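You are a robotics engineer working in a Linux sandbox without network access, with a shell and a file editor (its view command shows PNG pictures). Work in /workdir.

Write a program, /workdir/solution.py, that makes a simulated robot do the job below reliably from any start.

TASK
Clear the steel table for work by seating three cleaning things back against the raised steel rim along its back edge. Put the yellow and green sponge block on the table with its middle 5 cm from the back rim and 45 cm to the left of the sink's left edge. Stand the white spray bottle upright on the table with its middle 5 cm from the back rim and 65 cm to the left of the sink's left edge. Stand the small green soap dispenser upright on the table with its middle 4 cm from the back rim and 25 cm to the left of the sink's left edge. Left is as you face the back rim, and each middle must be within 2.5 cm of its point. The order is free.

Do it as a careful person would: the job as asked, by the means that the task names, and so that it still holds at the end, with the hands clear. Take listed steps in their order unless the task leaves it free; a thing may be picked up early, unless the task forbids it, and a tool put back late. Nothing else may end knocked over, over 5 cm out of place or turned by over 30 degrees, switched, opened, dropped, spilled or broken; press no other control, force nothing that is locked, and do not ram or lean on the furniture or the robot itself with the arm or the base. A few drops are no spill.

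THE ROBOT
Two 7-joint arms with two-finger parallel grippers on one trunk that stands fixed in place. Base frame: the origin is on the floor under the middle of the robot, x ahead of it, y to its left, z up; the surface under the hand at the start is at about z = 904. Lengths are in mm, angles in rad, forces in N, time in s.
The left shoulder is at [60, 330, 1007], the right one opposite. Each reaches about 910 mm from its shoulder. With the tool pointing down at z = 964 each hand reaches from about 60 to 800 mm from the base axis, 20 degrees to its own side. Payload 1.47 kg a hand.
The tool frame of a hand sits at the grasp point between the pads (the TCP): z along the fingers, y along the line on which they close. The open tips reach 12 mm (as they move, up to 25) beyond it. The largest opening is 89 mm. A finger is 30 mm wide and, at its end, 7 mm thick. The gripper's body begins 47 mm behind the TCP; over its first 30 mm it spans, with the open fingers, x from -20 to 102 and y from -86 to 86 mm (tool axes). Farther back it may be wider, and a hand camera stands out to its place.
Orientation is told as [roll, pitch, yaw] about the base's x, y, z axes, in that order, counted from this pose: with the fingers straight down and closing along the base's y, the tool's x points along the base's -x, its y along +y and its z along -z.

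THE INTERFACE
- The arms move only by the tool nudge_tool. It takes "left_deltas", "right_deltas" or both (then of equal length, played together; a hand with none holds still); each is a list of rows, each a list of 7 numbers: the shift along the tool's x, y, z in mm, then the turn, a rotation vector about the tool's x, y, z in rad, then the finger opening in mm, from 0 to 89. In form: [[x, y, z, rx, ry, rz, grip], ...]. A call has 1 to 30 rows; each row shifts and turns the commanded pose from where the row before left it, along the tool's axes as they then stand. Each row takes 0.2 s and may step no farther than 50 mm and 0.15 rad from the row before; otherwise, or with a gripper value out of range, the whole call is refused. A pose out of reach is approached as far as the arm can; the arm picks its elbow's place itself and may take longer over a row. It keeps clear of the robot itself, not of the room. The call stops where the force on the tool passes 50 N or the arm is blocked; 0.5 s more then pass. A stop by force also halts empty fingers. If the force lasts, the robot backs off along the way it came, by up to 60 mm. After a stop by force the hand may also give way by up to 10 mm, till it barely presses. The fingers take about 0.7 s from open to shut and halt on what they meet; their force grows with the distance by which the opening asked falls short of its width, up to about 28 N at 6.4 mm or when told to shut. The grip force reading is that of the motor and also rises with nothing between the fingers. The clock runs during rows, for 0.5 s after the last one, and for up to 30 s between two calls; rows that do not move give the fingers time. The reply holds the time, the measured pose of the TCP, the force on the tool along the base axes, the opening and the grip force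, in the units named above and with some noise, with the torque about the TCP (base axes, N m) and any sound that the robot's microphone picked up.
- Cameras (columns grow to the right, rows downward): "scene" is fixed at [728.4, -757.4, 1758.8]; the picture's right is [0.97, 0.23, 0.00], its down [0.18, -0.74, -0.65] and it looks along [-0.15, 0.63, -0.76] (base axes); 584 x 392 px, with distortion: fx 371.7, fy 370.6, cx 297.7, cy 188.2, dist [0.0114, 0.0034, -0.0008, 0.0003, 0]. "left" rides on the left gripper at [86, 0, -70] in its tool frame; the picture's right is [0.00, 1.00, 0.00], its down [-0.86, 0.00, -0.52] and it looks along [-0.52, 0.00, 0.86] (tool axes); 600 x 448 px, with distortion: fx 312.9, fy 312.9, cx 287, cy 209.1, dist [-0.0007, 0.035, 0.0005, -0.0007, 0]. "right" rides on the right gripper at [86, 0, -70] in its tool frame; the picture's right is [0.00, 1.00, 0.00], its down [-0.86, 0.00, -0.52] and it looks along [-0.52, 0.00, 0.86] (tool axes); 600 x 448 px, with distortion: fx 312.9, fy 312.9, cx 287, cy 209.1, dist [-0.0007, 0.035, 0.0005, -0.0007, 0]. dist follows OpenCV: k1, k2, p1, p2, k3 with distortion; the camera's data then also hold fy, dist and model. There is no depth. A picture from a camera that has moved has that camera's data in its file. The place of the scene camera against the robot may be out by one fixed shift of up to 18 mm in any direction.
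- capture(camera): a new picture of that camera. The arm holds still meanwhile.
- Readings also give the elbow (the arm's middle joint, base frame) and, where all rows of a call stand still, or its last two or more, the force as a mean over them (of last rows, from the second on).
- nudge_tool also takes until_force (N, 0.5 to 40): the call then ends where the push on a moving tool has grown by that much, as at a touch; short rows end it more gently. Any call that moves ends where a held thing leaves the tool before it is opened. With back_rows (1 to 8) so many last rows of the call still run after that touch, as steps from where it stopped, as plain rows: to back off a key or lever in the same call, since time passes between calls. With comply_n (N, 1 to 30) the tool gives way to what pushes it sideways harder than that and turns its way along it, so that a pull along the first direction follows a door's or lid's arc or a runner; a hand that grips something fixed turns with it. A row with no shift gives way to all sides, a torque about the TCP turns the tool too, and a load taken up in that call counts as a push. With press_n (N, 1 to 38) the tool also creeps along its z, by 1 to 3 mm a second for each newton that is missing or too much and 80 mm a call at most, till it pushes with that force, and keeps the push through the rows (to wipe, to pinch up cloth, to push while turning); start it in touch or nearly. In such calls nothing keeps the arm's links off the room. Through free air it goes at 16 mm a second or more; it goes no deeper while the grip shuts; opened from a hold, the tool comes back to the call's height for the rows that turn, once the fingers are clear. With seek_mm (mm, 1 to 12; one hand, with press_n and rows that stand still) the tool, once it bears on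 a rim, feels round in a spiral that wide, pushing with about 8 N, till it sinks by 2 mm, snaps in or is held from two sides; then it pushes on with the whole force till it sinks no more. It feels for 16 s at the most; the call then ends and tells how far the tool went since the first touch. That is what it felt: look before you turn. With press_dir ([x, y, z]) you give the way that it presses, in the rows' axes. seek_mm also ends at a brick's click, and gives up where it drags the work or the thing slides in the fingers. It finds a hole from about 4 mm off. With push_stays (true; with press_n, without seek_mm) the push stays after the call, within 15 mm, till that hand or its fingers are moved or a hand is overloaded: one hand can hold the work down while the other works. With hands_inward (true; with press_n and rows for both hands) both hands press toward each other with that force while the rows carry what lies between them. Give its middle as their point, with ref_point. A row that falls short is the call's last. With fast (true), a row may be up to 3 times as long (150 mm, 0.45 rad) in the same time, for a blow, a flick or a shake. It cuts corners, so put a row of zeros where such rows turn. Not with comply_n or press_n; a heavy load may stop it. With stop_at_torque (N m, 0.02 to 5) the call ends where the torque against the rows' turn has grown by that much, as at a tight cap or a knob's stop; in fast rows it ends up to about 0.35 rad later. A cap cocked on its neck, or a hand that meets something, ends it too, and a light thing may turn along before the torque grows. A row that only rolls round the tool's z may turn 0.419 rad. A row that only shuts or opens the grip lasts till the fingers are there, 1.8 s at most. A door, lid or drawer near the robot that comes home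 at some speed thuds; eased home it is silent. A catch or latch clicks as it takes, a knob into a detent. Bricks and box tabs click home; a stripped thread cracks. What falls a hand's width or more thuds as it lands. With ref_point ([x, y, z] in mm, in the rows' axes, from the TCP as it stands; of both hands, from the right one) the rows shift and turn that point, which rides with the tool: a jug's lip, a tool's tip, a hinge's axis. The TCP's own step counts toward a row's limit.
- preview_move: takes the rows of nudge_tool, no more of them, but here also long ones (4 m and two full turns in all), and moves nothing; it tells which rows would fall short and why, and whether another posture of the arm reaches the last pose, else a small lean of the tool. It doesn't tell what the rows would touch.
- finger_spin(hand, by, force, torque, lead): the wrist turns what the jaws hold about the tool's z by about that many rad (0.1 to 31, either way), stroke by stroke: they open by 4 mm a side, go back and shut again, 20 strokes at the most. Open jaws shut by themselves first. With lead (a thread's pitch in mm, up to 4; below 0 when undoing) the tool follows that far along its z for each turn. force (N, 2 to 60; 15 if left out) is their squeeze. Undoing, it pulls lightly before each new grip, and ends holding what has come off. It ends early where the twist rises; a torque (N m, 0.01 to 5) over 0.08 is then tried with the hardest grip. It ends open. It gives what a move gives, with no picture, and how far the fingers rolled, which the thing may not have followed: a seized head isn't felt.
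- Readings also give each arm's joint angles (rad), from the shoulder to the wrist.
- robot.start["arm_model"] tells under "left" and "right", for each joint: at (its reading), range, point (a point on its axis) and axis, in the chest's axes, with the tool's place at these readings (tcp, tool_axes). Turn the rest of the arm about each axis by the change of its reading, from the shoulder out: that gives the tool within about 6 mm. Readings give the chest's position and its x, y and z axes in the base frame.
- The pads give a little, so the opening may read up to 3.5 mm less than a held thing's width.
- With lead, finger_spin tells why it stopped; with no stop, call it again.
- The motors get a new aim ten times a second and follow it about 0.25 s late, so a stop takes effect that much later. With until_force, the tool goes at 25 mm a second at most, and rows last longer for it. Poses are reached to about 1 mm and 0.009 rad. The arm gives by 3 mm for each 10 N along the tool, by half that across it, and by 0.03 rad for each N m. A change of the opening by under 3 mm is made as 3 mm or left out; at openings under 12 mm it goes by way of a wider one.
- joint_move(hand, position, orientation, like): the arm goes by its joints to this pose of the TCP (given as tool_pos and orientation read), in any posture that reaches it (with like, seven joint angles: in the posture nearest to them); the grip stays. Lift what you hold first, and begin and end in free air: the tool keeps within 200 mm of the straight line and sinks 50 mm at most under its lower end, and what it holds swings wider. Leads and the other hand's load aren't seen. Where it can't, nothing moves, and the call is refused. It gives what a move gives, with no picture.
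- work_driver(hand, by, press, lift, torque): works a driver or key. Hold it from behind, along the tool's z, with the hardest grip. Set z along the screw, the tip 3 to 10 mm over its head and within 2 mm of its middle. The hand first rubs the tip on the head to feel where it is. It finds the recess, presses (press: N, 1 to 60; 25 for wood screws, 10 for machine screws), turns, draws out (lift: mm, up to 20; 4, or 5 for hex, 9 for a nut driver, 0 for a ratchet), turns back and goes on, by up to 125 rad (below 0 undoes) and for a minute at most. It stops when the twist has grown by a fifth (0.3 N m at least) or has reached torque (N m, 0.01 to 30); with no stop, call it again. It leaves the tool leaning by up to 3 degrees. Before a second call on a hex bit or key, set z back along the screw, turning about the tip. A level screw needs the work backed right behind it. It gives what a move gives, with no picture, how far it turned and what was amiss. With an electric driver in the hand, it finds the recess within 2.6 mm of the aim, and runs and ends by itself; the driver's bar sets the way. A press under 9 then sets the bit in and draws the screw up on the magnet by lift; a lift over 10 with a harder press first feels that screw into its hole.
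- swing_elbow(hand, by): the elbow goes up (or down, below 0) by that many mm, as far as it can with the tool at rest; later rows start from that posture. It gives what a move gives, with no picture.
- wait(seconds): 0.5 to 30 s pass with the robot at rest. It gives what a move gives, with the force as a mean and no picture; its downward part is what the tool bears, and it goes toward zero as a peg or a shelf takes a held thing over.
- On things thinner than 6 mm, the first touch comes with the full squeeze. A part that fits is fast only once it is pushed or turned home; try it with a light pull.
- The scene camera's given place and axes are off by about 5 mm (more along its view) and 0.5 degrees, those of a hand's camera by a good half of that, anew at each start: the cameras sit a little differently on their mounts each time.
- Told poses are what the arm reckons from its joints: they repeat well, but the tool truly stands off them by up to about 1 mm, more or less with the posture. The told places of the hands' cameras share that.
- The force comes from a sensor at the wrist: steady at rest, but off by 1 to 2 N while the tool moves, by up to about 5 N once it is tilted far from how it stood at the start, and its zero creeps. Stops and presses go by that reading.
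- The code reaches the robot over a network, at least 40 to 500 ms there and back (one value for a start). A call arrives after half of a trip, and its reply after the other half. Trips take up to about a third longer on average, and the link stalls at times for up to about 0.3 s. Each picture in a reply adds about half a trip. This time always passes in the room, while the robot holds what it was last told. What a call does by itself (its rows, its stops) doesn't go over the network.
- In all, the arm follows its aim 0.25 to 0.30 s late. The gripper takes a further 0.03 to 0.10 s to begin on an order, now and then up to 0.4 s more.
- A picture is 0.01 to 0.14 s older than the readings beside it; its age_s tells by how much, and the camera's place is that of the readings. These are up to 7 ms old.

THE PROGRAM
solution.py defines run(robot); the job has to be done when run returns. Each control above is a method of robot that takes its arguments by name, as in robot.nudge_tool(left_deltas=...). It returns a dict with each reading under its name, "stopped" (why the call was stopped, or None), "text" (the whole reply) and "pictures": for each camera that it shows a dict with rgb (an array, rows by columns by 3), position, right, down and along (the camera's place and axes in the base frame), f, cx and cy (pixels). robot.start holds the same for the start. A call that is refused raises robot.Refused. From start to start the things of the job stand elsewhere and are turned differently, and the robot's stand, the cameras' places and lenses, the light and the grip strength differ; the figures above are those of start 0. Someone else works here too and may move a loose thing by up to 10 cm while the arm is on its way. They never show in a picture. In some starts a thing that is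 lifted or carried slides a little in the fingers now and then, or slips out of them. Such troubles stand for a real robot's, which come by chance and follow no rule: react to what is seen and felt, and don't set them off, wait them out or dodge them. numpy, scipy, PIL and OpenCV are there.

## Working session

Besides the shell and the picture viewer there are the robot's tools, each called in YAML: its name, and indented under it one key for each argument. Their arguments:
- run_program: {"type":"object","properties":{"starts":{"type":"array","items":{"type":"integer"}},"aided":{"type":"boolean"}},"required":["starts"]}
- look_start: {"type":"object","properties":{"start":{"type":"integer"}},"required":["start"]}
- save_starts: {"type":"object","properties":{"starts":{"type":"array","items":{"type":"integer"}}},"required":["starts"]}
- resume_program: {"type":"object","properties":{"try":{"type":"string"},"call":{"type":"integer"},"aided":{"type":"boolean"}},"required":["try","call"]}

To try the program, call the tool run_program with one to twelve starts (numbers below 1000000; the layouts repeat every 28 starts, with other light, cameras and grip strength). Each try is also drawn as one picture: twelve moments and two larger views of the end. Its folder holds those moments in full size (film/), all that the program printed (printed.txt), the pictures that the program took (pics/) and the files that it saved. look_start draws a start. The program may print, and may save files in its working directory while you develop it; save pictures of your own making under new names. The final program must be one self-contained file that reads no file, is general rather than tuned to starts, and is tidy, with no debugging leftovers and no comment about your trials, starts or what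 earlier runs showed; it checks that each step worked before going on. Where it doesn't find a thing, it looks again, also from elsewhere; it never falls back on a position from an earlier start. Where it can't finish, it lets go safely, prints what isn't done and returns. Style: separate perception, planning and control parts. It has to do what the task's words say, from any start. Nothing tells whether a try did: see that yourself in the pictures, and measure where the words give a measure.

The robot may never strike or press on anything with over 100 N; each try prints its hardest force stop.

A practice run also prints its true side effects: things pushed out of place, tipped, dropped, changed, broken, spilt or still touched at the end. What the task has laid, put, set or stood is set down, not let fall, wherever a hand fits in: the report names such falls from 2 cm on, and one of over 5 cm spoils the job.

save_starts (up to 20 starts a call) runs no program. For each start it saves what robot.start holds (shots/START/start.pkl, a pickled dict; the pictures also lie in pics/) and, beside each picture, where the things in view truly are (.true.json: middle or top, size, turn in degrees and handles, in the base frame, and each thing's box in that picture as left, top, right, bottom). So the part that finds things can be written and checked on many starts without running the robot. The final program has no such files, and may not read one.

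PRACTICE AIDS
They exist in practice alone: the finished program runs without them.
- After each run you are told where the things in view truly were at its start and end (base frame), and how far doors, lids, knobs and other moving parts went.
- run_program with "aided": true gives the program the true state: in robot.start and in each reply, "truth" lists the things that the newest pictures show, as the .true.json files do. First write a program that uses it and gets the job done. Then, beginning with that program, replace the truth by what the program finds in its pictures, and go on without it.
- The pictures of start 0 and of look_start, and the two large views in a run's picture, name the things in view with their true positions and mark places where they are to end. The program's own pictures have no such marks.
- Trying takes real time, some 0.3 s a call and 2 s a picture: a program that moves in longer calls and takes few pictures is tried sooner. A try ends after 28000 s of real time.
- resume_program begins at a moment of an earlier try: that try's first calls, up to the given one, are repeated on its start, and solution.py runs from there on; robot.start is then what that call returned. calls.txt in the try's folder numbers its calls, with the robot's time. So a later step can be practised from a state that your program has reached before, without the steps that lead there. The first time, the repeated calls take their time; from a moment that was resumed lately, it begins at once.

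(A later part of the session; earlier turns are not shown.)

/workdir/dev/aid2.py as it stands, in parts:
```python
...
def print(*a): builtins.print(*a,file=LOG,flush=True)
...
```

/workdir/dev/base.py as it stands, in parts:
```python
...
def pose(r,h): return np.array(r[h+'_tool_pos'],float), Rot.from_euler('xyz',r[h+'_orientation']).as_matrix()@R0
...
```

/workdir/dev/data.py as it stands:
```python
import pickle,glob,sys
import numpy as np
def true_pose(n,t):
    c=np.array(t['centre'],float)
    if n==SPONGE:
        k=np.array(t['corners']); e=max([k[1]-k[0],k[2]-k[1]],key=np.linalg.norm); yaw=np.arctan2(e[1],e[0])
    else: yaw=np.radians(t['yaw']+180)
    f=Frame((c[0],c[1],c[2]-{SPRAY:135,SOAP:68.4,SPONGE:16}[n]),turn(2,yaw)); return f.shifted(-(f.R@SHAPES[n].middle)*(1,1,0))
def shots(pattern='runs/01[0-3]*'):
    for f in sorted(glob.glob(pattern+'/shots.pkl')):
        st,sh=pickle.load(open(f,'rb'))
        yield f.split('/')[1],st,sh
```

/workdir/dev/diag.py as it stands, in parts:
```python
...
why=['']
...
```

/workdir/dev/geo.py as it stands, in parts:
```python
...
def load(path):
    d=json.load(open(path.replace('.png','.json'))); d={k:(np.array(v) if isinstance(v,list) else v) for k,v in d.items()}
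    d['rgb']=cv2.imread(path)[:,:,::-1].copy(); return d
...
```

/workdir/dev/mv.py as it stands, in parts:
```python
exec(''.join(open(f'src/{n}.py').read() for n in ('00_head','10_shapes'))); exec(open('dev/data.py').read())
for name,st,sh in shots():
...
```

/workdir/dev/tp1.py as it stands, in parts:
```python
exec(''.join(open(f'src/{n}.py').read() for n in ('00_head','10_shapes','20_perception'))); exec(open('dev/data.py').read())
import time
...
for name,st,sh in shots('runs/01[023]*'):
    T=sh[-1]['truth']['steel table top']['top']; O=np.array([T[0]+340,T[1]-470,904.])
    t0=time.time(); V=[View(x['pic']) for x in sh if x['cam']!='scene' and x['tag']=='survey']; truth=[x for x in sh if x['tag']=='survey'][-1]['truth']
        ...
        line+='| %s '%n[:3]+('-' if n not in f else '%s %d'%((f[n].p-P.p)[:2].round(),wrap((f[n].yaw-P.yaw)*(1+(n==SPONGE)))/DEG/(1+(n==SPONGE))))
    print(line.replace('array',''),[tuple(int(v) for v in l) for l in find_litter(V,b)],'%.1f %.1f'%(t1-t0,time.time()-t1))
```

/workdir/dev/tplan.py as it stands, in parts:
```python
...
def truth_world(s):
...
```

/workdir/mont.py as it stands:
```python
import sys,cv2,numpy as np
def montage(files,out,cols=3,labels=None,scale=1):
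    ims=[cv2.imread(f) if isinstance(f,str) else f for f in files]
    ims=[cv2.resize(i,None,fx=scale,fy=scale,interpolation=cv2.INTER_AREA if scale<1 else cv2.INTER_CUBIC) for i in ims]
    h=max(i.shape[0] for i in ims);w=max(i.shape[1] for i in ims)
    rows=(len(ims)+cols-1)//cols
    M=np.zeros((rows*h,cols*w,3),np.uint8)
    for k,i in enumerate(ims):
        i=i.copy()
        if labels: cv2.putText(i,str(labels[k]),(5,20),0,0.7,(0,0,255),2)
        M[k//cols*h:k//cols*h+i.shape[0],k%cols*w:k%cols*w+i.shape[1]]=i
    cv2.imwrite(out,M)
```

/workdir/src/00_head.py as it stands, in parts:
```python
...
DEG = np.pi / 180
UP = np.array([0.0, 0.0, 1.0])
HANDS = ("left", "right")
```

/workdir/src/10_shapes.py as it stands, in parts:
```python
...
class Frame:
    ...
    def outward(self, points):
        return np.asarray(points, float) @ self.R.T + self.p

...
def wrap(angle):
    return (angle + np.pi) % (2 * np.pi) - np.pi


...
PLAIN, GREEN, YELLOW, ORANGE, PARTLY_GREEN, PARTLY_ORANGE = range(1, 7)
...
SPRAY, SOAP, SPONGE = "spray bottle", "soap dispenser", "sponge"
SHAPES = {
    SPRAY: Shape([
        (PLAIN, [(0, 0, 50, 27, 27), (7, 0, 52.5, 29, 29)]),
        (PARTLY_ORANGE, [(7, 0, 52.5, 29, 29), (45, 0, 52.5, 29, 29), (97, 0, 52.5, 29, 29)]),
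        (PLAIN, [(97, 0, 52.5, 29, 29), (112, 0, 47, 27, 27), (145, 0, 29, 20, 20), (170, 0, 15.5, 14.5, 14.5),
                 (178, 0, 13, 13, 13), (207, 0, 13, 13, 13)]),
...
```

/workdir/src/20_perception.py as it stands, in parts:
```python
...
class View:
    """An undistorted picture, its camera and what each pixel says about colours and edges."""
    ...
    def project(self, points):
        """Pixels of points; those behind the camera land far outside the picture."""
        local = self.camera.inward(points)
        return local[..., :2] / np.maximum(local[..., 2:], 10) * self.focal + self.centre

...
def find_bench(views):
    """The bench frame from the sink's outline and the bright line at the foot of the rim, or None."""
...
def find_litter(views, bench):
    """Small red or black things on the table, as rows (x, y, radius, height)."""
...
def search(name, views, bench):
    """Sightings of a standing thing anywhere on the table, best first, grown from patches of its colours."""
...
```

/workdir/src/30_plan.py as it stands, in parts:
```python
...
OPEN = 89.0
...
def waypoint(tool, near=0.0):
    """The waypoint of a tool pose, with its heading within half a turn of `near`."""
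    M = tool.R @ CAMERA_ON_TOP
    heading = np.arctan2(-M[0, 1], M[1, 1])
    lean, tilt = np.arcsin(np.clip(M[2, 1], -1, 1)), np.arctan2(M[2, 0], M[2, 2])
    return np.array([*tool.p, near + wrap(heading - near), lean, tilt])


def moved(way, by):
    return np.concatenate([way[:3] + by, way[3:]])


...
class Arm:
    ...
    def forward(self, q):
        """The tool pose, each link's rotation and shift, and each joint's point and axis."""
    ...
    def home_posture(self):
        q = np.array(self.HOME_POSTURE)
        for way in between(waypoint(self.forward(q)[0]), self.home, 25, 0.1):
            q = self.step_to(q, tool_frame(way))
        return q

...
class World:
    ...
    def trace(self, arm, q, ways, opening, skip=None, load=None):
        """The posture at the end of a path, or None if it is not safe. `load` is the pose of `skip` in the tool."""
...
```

```bash
cd /workdir && cat > dev/sh.py <<'E'
src=open('dev/diag.py').read().split("w=truth_world")[0]; exec(src)
for s in range(28):
    w=truth_world(s); st=pickle.load(open(f'shots/{s}/start.pkl','rb')); w.things={}; w.bench=None; w.litter=[]
    w.postures={h:np.array(st[h+'_joint angles']) for h in HANDS}
    line=str(s)
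    for h,a in w.arms.items():
        tool=a.forward(w.postures[h])[0]; line+=' | %s'%(h[0])
        near=3*np.sign(w.postures[h][6])*(1 if h=='left' else -1)
        for near in (3,-3):
          for via in (0,1):
            b=waypoint(tool,near); up=moved(b,UP*max(0,1230-b[2]))
            ways=[b,up]+[np.r_[320,a.home[1]*0.8,1250,b[3:]]]*via+[a.home]
            q=w.trace(a,w.postures[h],ways,OPEN)
            line+=' '+(why[0] if q is None else 'ok%.1f'%np.abs(q-a.home_posture()).max())
        w.postures[h]=a.home_posture()
    print(line)
E
OMP_NUM_THREADS=1 python dev/sh.py | awk 'NR<=3||NR==12||NR==15||NR==20'; OMP_NUM_THREADS=1 python dev/sh.py | grep -vc "l.*ok.*r.*ok"
python - <<'E'
import sys,pickle,cv2
sys.path.insert(0,'/workdir')
from mont import montage
ims=[];lab=[]
for r in ['014_start14','014_start18']:
    st,sh=pickle.load(open(f'/workdir/runs/{r}/shots.pkl','rb'))
    for x in sh:
        ims.append(x['pic']['rgb'][...,::-1].copy()); lab.append(r[4:]+x['cam']+x['tag'])
montage(ims,'/workdir/v/a.png',3,lab,0.75)
E
```

```text
0 | l limit7 limit7 ok0.2 ok0.3 | r ok0.2 ok0.2 limit7 limit7
1 | l limit7 limit7 ok0.2 ok0.1 | r ok0.1 ok0.0 limit7 limit7
2 | l limit7 limit7 ok0.3 ok0.2 | r reach limit7 reach limit7
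11 | l limit7 limit7 ok0.2 ok0.3 | r ok0.4 ok0.4 limit7 limit7
14 | l ok0.2 limit7 limit7 limit7 | r ok0.1 ok0.2 limit7 limit7
19 | l limit7 limit7 ok0.2 ok0.3 | r ok0.0 ok0.2 limit7 limit7
1
```

View /workdir/v/a.png

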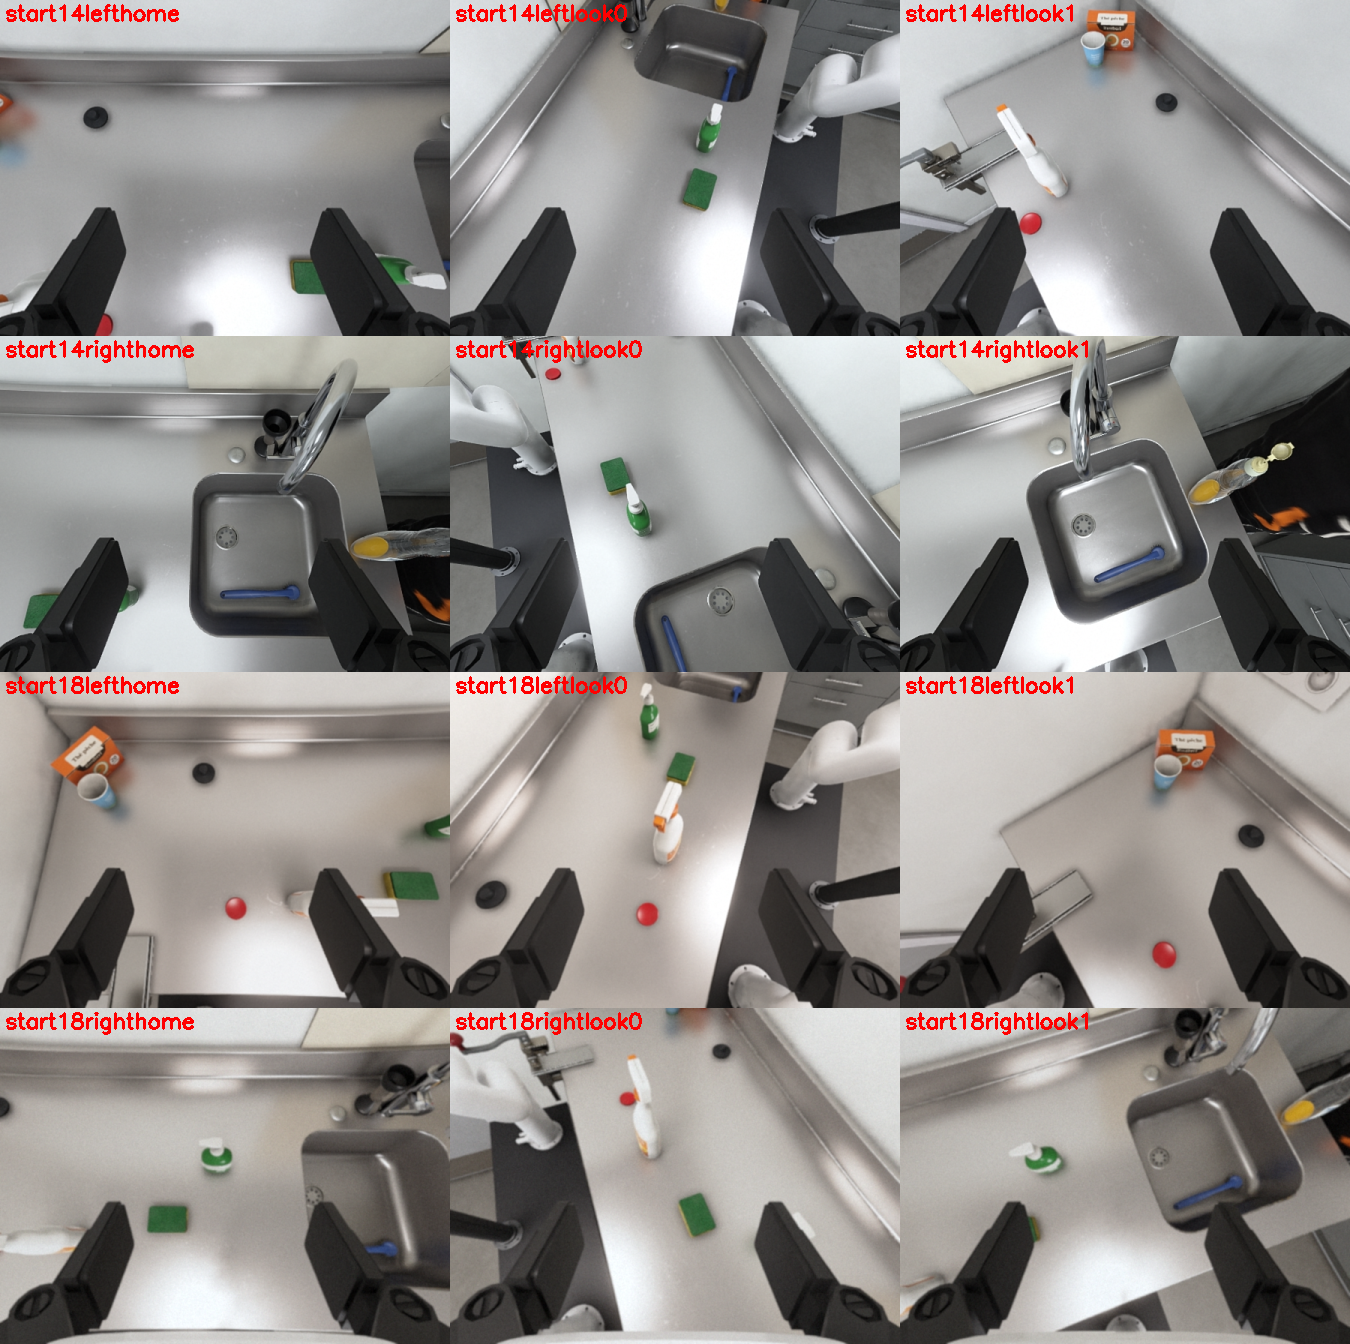

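```bash
cd /workdir && sed -i 's/ways=\[b,up\]+.*/ways=[b,up]+[np.r_[up[:3],0,0,0]]*via+[a.home]/' dev/sh.py && OMP_NUM_THREADS=1 python dev/sh.py | cut -c1-90 | awk '{print}' | head -30
cat > dev/tp2.py <<'E'
exec(''.join(open(f'src/{n}.py').read() for n in ('00_head','10_shapes','20_perception'))); exec(open('dev/data.py').read())
import time
np.set_printoptions(precision=1,suppress=True,linewidth=200)
for name,st,sh in shots(sys.argv[1] if len(sys.argv)>1 else 'runs/014*'):
    sh=[x for x in sh if x['tag'] in ('home','look0','look1')]
    if not sh: continue
    truth=sh[-1]['truth']; T=truth['steel table top']['top']; O=np.array([T[0]+340,T[1]-470,904.])
    t0=time.time(); V=[View(x['pic']) for x in sh]
    b=find_bench(V); t1=time.time()
    line='%-12s bench %s '%(name,None if b is None else '%s %.1f'%((b.p-O)[:2],b.yaw/DEG))
    for n in SHAPES:
        P=true_pose(n,truth[n]); S=search(n,V,b); k=1+(n==SPONGE)
        line+='\n      %s '%n[:3]+' | '.join('%s %d s%d p%d m%.2f'%((s.pose.p-P.p)[:2].round(),wrap((s.pose.yaw-P.yaw)*k)/DEG/k,s.score,s.pixels,s.match) for s in S[:3])
    print(line.replace('array',''),'\n      ',[tuple(int(v) for v in l) for l in find_litter(V,b)],'%.1f %.1f'%(t1-t0,time.time()-t1))
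E
OMP_NUM_THREADS=1 python dev/tp2.py
```

```text
0 | l limit7 limit7 ok0.2 ok0.3 | r ok0.2 ok0.6 limit7 limit7
1 | l limit7 limit7 ok0.2 ok0.5 | r ok0.1 ok0.6 limit7 limit7
2 | l limit7 limit7 ok0.3 ok0.6 | r reach limit7 reach ok0.7
3 | l limit7 limit7 ok0.0 ok0.2 | r ok0.1 ok0.7 limit7 limit7
4 | l limit7 limit7 ok0.0 ok0.5 | r ok0.2 ok0.6 limit7 limit7
5 | l limit7 limit7 ok0.2 ok0.3 | r ok0.1 ok0.3 limit7 limit7
6 | l limit7 limit7 ok0.0 ok0.2 | r ok0.1 ok0.5 limit7 limit7
7 | l limit7 limit7 ok0.2 ok0.6 | r ok0.2 ok0.6 limit7 limit7
8 | l limit7 limit7 ok0.2 ok0.2 | r ok0.2 ok0.5 limit7 limit7
9 | l limit7 limit7 ok0.0 ok0.6 | r ok0.1 ok0.4 limit7 limit7
10 | l limit7 limit7 ok0.3 ok0.2 | r ok0.2 ok0.5 limit7 limit7
11 | l limit7 limit7 ok0.2 ok0.2 | r ok0.4 ok0.8 limit7 limit7
12 | l limit7 limit7 ok0.1 ok0.6 | r ok0.1 ok0.2 limit7 limit7
13 | l limit7 limit7 ok0.2 ok0.6 | r ok0.2 ok0.4 limit7 limit7
14 | l ok0.2 ok0.6 limit7 limit7 | r ok0.1 ok0.6 limit7 limit7
15 | l limit7 limit7 ok0.1 ok0.6 | r ok0.3 ok0.7 limit7 limit7
16 | l limit7 limit7 ok0.2 ok0.6 | r ok0.2 ok0.6 limit7 limit7
17 | l limit7 limit7 ok0.2 ok0.7 | r ok0.2 ok0.5 limit7 limit7
18 | l limit7 limit7 ok0.2 ok0.2 | r ok0.2 ok0.6 limit7 limit7
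19 | l limit7 limit7 ok0.2 ok0.4 | r ok0.0 ok0.8 limit7 limit7
20 | l limit7 limit7 ok0.0 ok0.3 | r ok0.1 ok0.5 limit7 limit7
21 | l limit7 limit7 ok0.0 ok0.5 | r ok0.1 ok0.2 limit7 limit7
22 | l limit7 limit7 ok0.1 ok0.5 | r ok0.1 ok0.3 limit7 limit7
23 | l limit7 limit7 ok0.2 ok0.7 | r ok0.2 ok0.6 limit7 limit7
24 | l limit7 limit7 ok0.2 ok0.5 | r ok0.1 ok0.4 limit7 limit7
25 | l limit7 limit7 ok0.0 ok0.3 | r ok0.1 ok0.2 limit7 limit7
26 | l limit7 limit7 ok0.2 ok0.3 | r ok0.2 ok0.5 limit7 limit7
27 | l limit7 limit7 ok0.2 ok0.7 | r ok0.1 ok0.2 limit7 limit7
014_start0   bench [0.8 2.8] 0.0 
      spr [-0.  2.] 1 s798 p1590 m0.21 | [152. 409.] 149 s-88 p333 m0.00 | [ 64. 328.] -60 s-89 p111 m-0.23
      soa [154. 190.] -180 s3662 p5653 m0.33 | [152. 190.] 5 s3629 p5657 m0.32 | [151. 196.] -84 s2835 p5870 m0.23
      spo [0. 1.] 0 s7193 p7903 m0.85 | [0. 1.] 0 s7193 p7903 m0.85 | [1. 1.] 0 s7170 p7912 m0.85 
       [(637, 300, 27, 8), (754, 385, 34, 30)] 2.1 3.8
014_start12  bench [2.9 1.5] 0.0 
      spr [ 2. -4.] 0 s381 p694 m0.05 | [  5. 101.] 176 s4 p403 m-0.05 | [47. 74.] 120 s-10 p228 m-0.26
      soa [3. 1.] -3 s2235 p3964 m0.40 | [3. 1.] -177 s1813 p3725 m0.39 | [-97. 182.] -156 s1555 p1753 m0.77
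      spo [ 3. -0.] 3 s2317 p2872 m0.75 | [ 3. -0.] 2 s2317 p2872 m0.75 | [11. -8.] -90 s849 p3037 m0.27 
       [(754, 383, 35, 30), (322, 305, 28, 8)] 1.9 2.9
014_start14  bench [0.1 2.8] 0.0 
      spr [422. 303.] 72 s483 p0 m0.00 | [425. 309.] -126 s478 p0 m0.00 | [-3. -0.] 0 s168 p176 m-0.19
      soa [-23. 152.] -154 s3374 p3903 m0.70 | [-24. 151.] 171 s3338 p3671 m0.75 | [-24. 151.] 25 s3142 p3775 m0.70
      spo [-1.  2.] 0 s4611 p5369 m0.81 | [-1.  2.] 0 s4611 p5369 m0.81 | [-9. 11.] -78 s2129 p6270 m0.32 
       [(704, 636, 36, 30), (200, 565, 29, 8)] 1.8 2.3
014_start18  bench [2.4 4.2] 0.0 
      spr [ 2. -4.] 0 s201 p274 m-0.29 | [172. 420.] -40 s3 p210 m0.13 | [175. 413.] -55 s-40 p101 m-0.02
      soa [-150.  119.] -7 s2950 p4269 m0.58 | [-150.  118.] -5 s2935 p4249 m0.58 | [-146.  118.] -153 s2754 p4265 m0.53
      spo [ 2. -4.] 0 s5770 p6781 m0.79 | [ 2. -4.] 0 s5770 p6781 m0.79 | [ 3. -4.] 0 s5736 p6818 m0.78 
       [(762, 332, 34, 30), (387, 249, 26, 8)] 1.8 3.3
014_start19  bench [2.4 0.8] 0.0 
      spr [-1. -4.] 1 s247 p186 m0.14 | [328. 261.] -174 s73 p627 m0.38 | [327. 263.] -84 s-8 p113 m0.56
      soa [-143.   79.] 59 s2719 p3544 m0.54 | [-144.   79.] 54 s2706 p3499 m0.54 | [-144.   75.] -114 s2597 p3526 m0.51
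      spo [-1. -2.] 0 s4043 p5518 m0.68 | [-1. -2.] 0 s4043 p5518 m0.68 | [-15. -12.] -87 s2545 p5378 m0.45 
       [(397, 509, 29, 8), (707, 731, 35, 30)] 1.7 1.8
014_start22  bench [-0.1 12.2] 0.0 
      spr [2. 1.] 1 s951 p1411 m0.20 | [101. 426.] -46 s-57 p212 m0.07 | [107. 400.] -61 s-69 p98 m-0.09
      soa [-94.  65.] -14 s3179 p4233 m0.57 | [-94.  64.] 20 s3008 p4310 m0.52 | [-92.  46.] -160 s2818 p4201 m0.58
      spo [2. 2.] 0 s6145 p7048 m0.82 | [2. 2.] 0 s6145 p7048 m0.82 | [13. 16.] -90 s2387 p6982 m0.32 
       [(805, 340, 34, 30), (302, 252, 27, 8)] 1.8 4.1
014_start23  bench [-1.4  7. ] 0.0 
      spr [1. 1.] 0 s851 p913 m0.33 | [2. 3.] 173 s327 p539 m-0.03 | [195. 180.] 117 s2 p266 m-0.22
      soa [ 28. 303.] 166 s3681 p4527 m0.59 | [ 27. 304.] -7 s3409 p4288 m0.61 | [ 22. 309.] -108 s2867 p5168 m0.36
      spo [1. 1.] 0 s5441 p7171 m0.71 | [1. 1.] 0 s5441 p7171 m0.71 | [  7. -13.] -90 s1747 p6449 m0.25 
       [(709, 338, 34, 30), (399, 286, 31, 8)] 1.8 3.1
014_start24  bench [3.7 5. ] 0.0 
      spr [2. 5.] 0 s1958 p2647 m0.30 | [181. 281.] -97 s200 p12 m-1.00 | [184. 279.] -99 s198 p13 m-1.00
      soa [2. 2.] 5 s2730 p5592 m0.36 | [2. 2.] 6 s2730 p5592 m0.36 | [2. 2.] -174 s2661 p5592 m0.36
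      spo [0. 1.] 0 s6580 p7158 m0.87 | [0. 1.] 0 s6580 p7158 m0.87 | [0. 1.] 0 s6580 p7158 m0.87 
       [(450, 256, 29, 8), (714, 343, 34, 30)] 2.0 5.3
014_start3   bench [1.7 2. ] 0.0 
      spr [ 1. -1.] -1 s552 p531 m0.25 | [2. 2.] 173 s86 p232 m-0.70 | [ 9. 32.] 144 s-27 p155 m-0.52
      soa [ 2. -2.] 0 s3200 p5105 m0.45 | [ 2. -2.] 0 s3200 p5105 m0.45 | [ 3. -1.] 172 s3155 p5056 m0.46
      spo [ 2. -1.] 0 s5486 p6052 m0.86 | [ 2. -1.] 0 s5486 p6052 m0.86 | [ 3. -3.] 0 s5470 p6151 m0.84 
       [(399, 620, 29, 8), (708, 533, 36, 30)] 2.0 2.9
014_start6   bench [0.9 2.2] 0.0 
      spr [327. 475.] 54 s518 p0 m0.00 | [342. 470.] -109 s492 p0 m0.00 | [-1. -1.] 0 s352 p292 m-0.13
      soa [357. 168.] 163 s3075 p6468 m0.19 | [359. 166.] -48 s3067 p6353 m0.23 | [359. 166.] 132 s3053 p6353 m0.23
      spo [-1. -2.] 0 s7531 p8422 m0.84 | [-1. -2.] 0 s7531 p8422 m0.84 | [-1. -2.] 0 s7531 p8422 m0.84 
       [(705, 629, 36, 30), (467, 550, 26, 8)] 1.9 2.5
014_start8   bench [-2.1 11.5] 0.0 
      spr [-0. -1.] -3 s2411 p1931 m0.30 | [-1. -1.] -5 s2408 p1872 m0.32 | [3. 0.] -177 s860 p1543 m-0.32
      soa [-292.  526.] 165 s3272 p3597 m0.73 | [-291.  524.] -21 s3027 p3518 m0.70 | [-291.  525.] 12 s2985 p3399 m0.72
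      spo [0. 1.] 0 s4628 p5245 m0.82 | [0. 1.] 0 s4628 p5245 m0.82 | [-4. 13.] -88 s1349 p6662 m0.18 
       [(469, 250, 29, 8), (708, 337, 34, 30)] 2.0 5.5
```

```bash
cd /workdir && cat > dev/ov.py <<'E'
def draw_model(view,name,pose):
    shape=SHAPES[name]; corners=pose.outward(shape.corners); pixels=np.clip(view.project(corners),-2000,2000)
    drawn=np.zeros(view.size[::-1],np.uint8); outlines=(pixels*16).round().astype(np.int32)
    for index in np.argsort(-np.linalg.norm(corners.mean(axis=1)-view.camera.p,axis=1)):
        cv2.fillConvexPoly(drawn,cv2.convexHull(outlines[index]),shape.colours[index],shift=4)
    return drawn
PAL=np.array([(0,0,0),(200,200,200),(0,200,0),(0,220,220),(0,120,255),(100,160,100),(120,160,220)],np.uint8)
def panel(pic,name,pose,size=200):
    v=View(pic); d=draw_model(v,name,pose)
    if d.sum()==0: return None
    ys,xs=np.nonzero(d); c=np.array([(xs.min()+xs.max())/2,(ys.min()+ys.max())/2]); r=max(np.ptp(xs),np.ptp(ys))/2+10
    M=np.array([[size/2/r,0,size/2-c[0]*size/2/r],[0,size/2/r,size/2-c[1]*size/2/r]])
    w=lambda im,f=cv2.INTER_LINEAR: cv2.warpAffine(im,M,(size,size),flags=f)
    rgb=w(np.ascontiguousarray(pic['rgb'][...,::-1])); dd=w(d,cv2.INTER_NEAREST)
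    m=(np.stack([v.dark*0.6,v.masks[GREEN]+v.masks[YELLOW]+0.5*v.masks[ORANGE],v.masks[ORANGE]+v.masks[YELLOW]],-1).clip(0,1)*255).astype(np.uint8); m=w(m)
    e=cv2.morphologyEx(dd,cv2.MORPH_GRADIENT,np.ones((2,2),np.uint8))>0; m[e]=255
    return np.vstack([rgb,m])
E
cat > dev/o1.py <<'E'
exec(''.join(open(f'src/{n}.py').read() for n in ('00_head','10_shapes','20_perception'))); exec(open('dev/data.py').read()); exec(open('dev/ov.py').read())
sys.path.insert(0,'.'); from mont import montage
n={'spr':SPRAY,'soa':SOAP,'spo':SPONGE}[sys.argv[1]]; ims=[]
for name,st,sh in shots(sys.argv[2]):
    for x in sh:
        if x['cam']=='scene' or not any(x['tag'].startswith(t) for t in sys.argv[3].split(',')) or (' ' in x['tag'] and n not in x['tag']): continue
        P=true_pose(n,(x if ' ' in x['tag'] else sh[-1])['truth'][n]); px=View(x['pic']).project(P.outward(SHAPES[n].middle))
        if not(0<px[0]<600 and 0<px[1]<520): continue
        p=panel(x['pic'],n,P)
        if p is not None: ims.append(p)
montage(ims[:24],'v/a.png',8)
E
python dev/o1.py spr 'runs/014_start[12]?' home,look && cp v/a.png v/b.png && python dev/o1.py soa 'runs/014_start[12]?' home,look
```

```text
(no output)
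```

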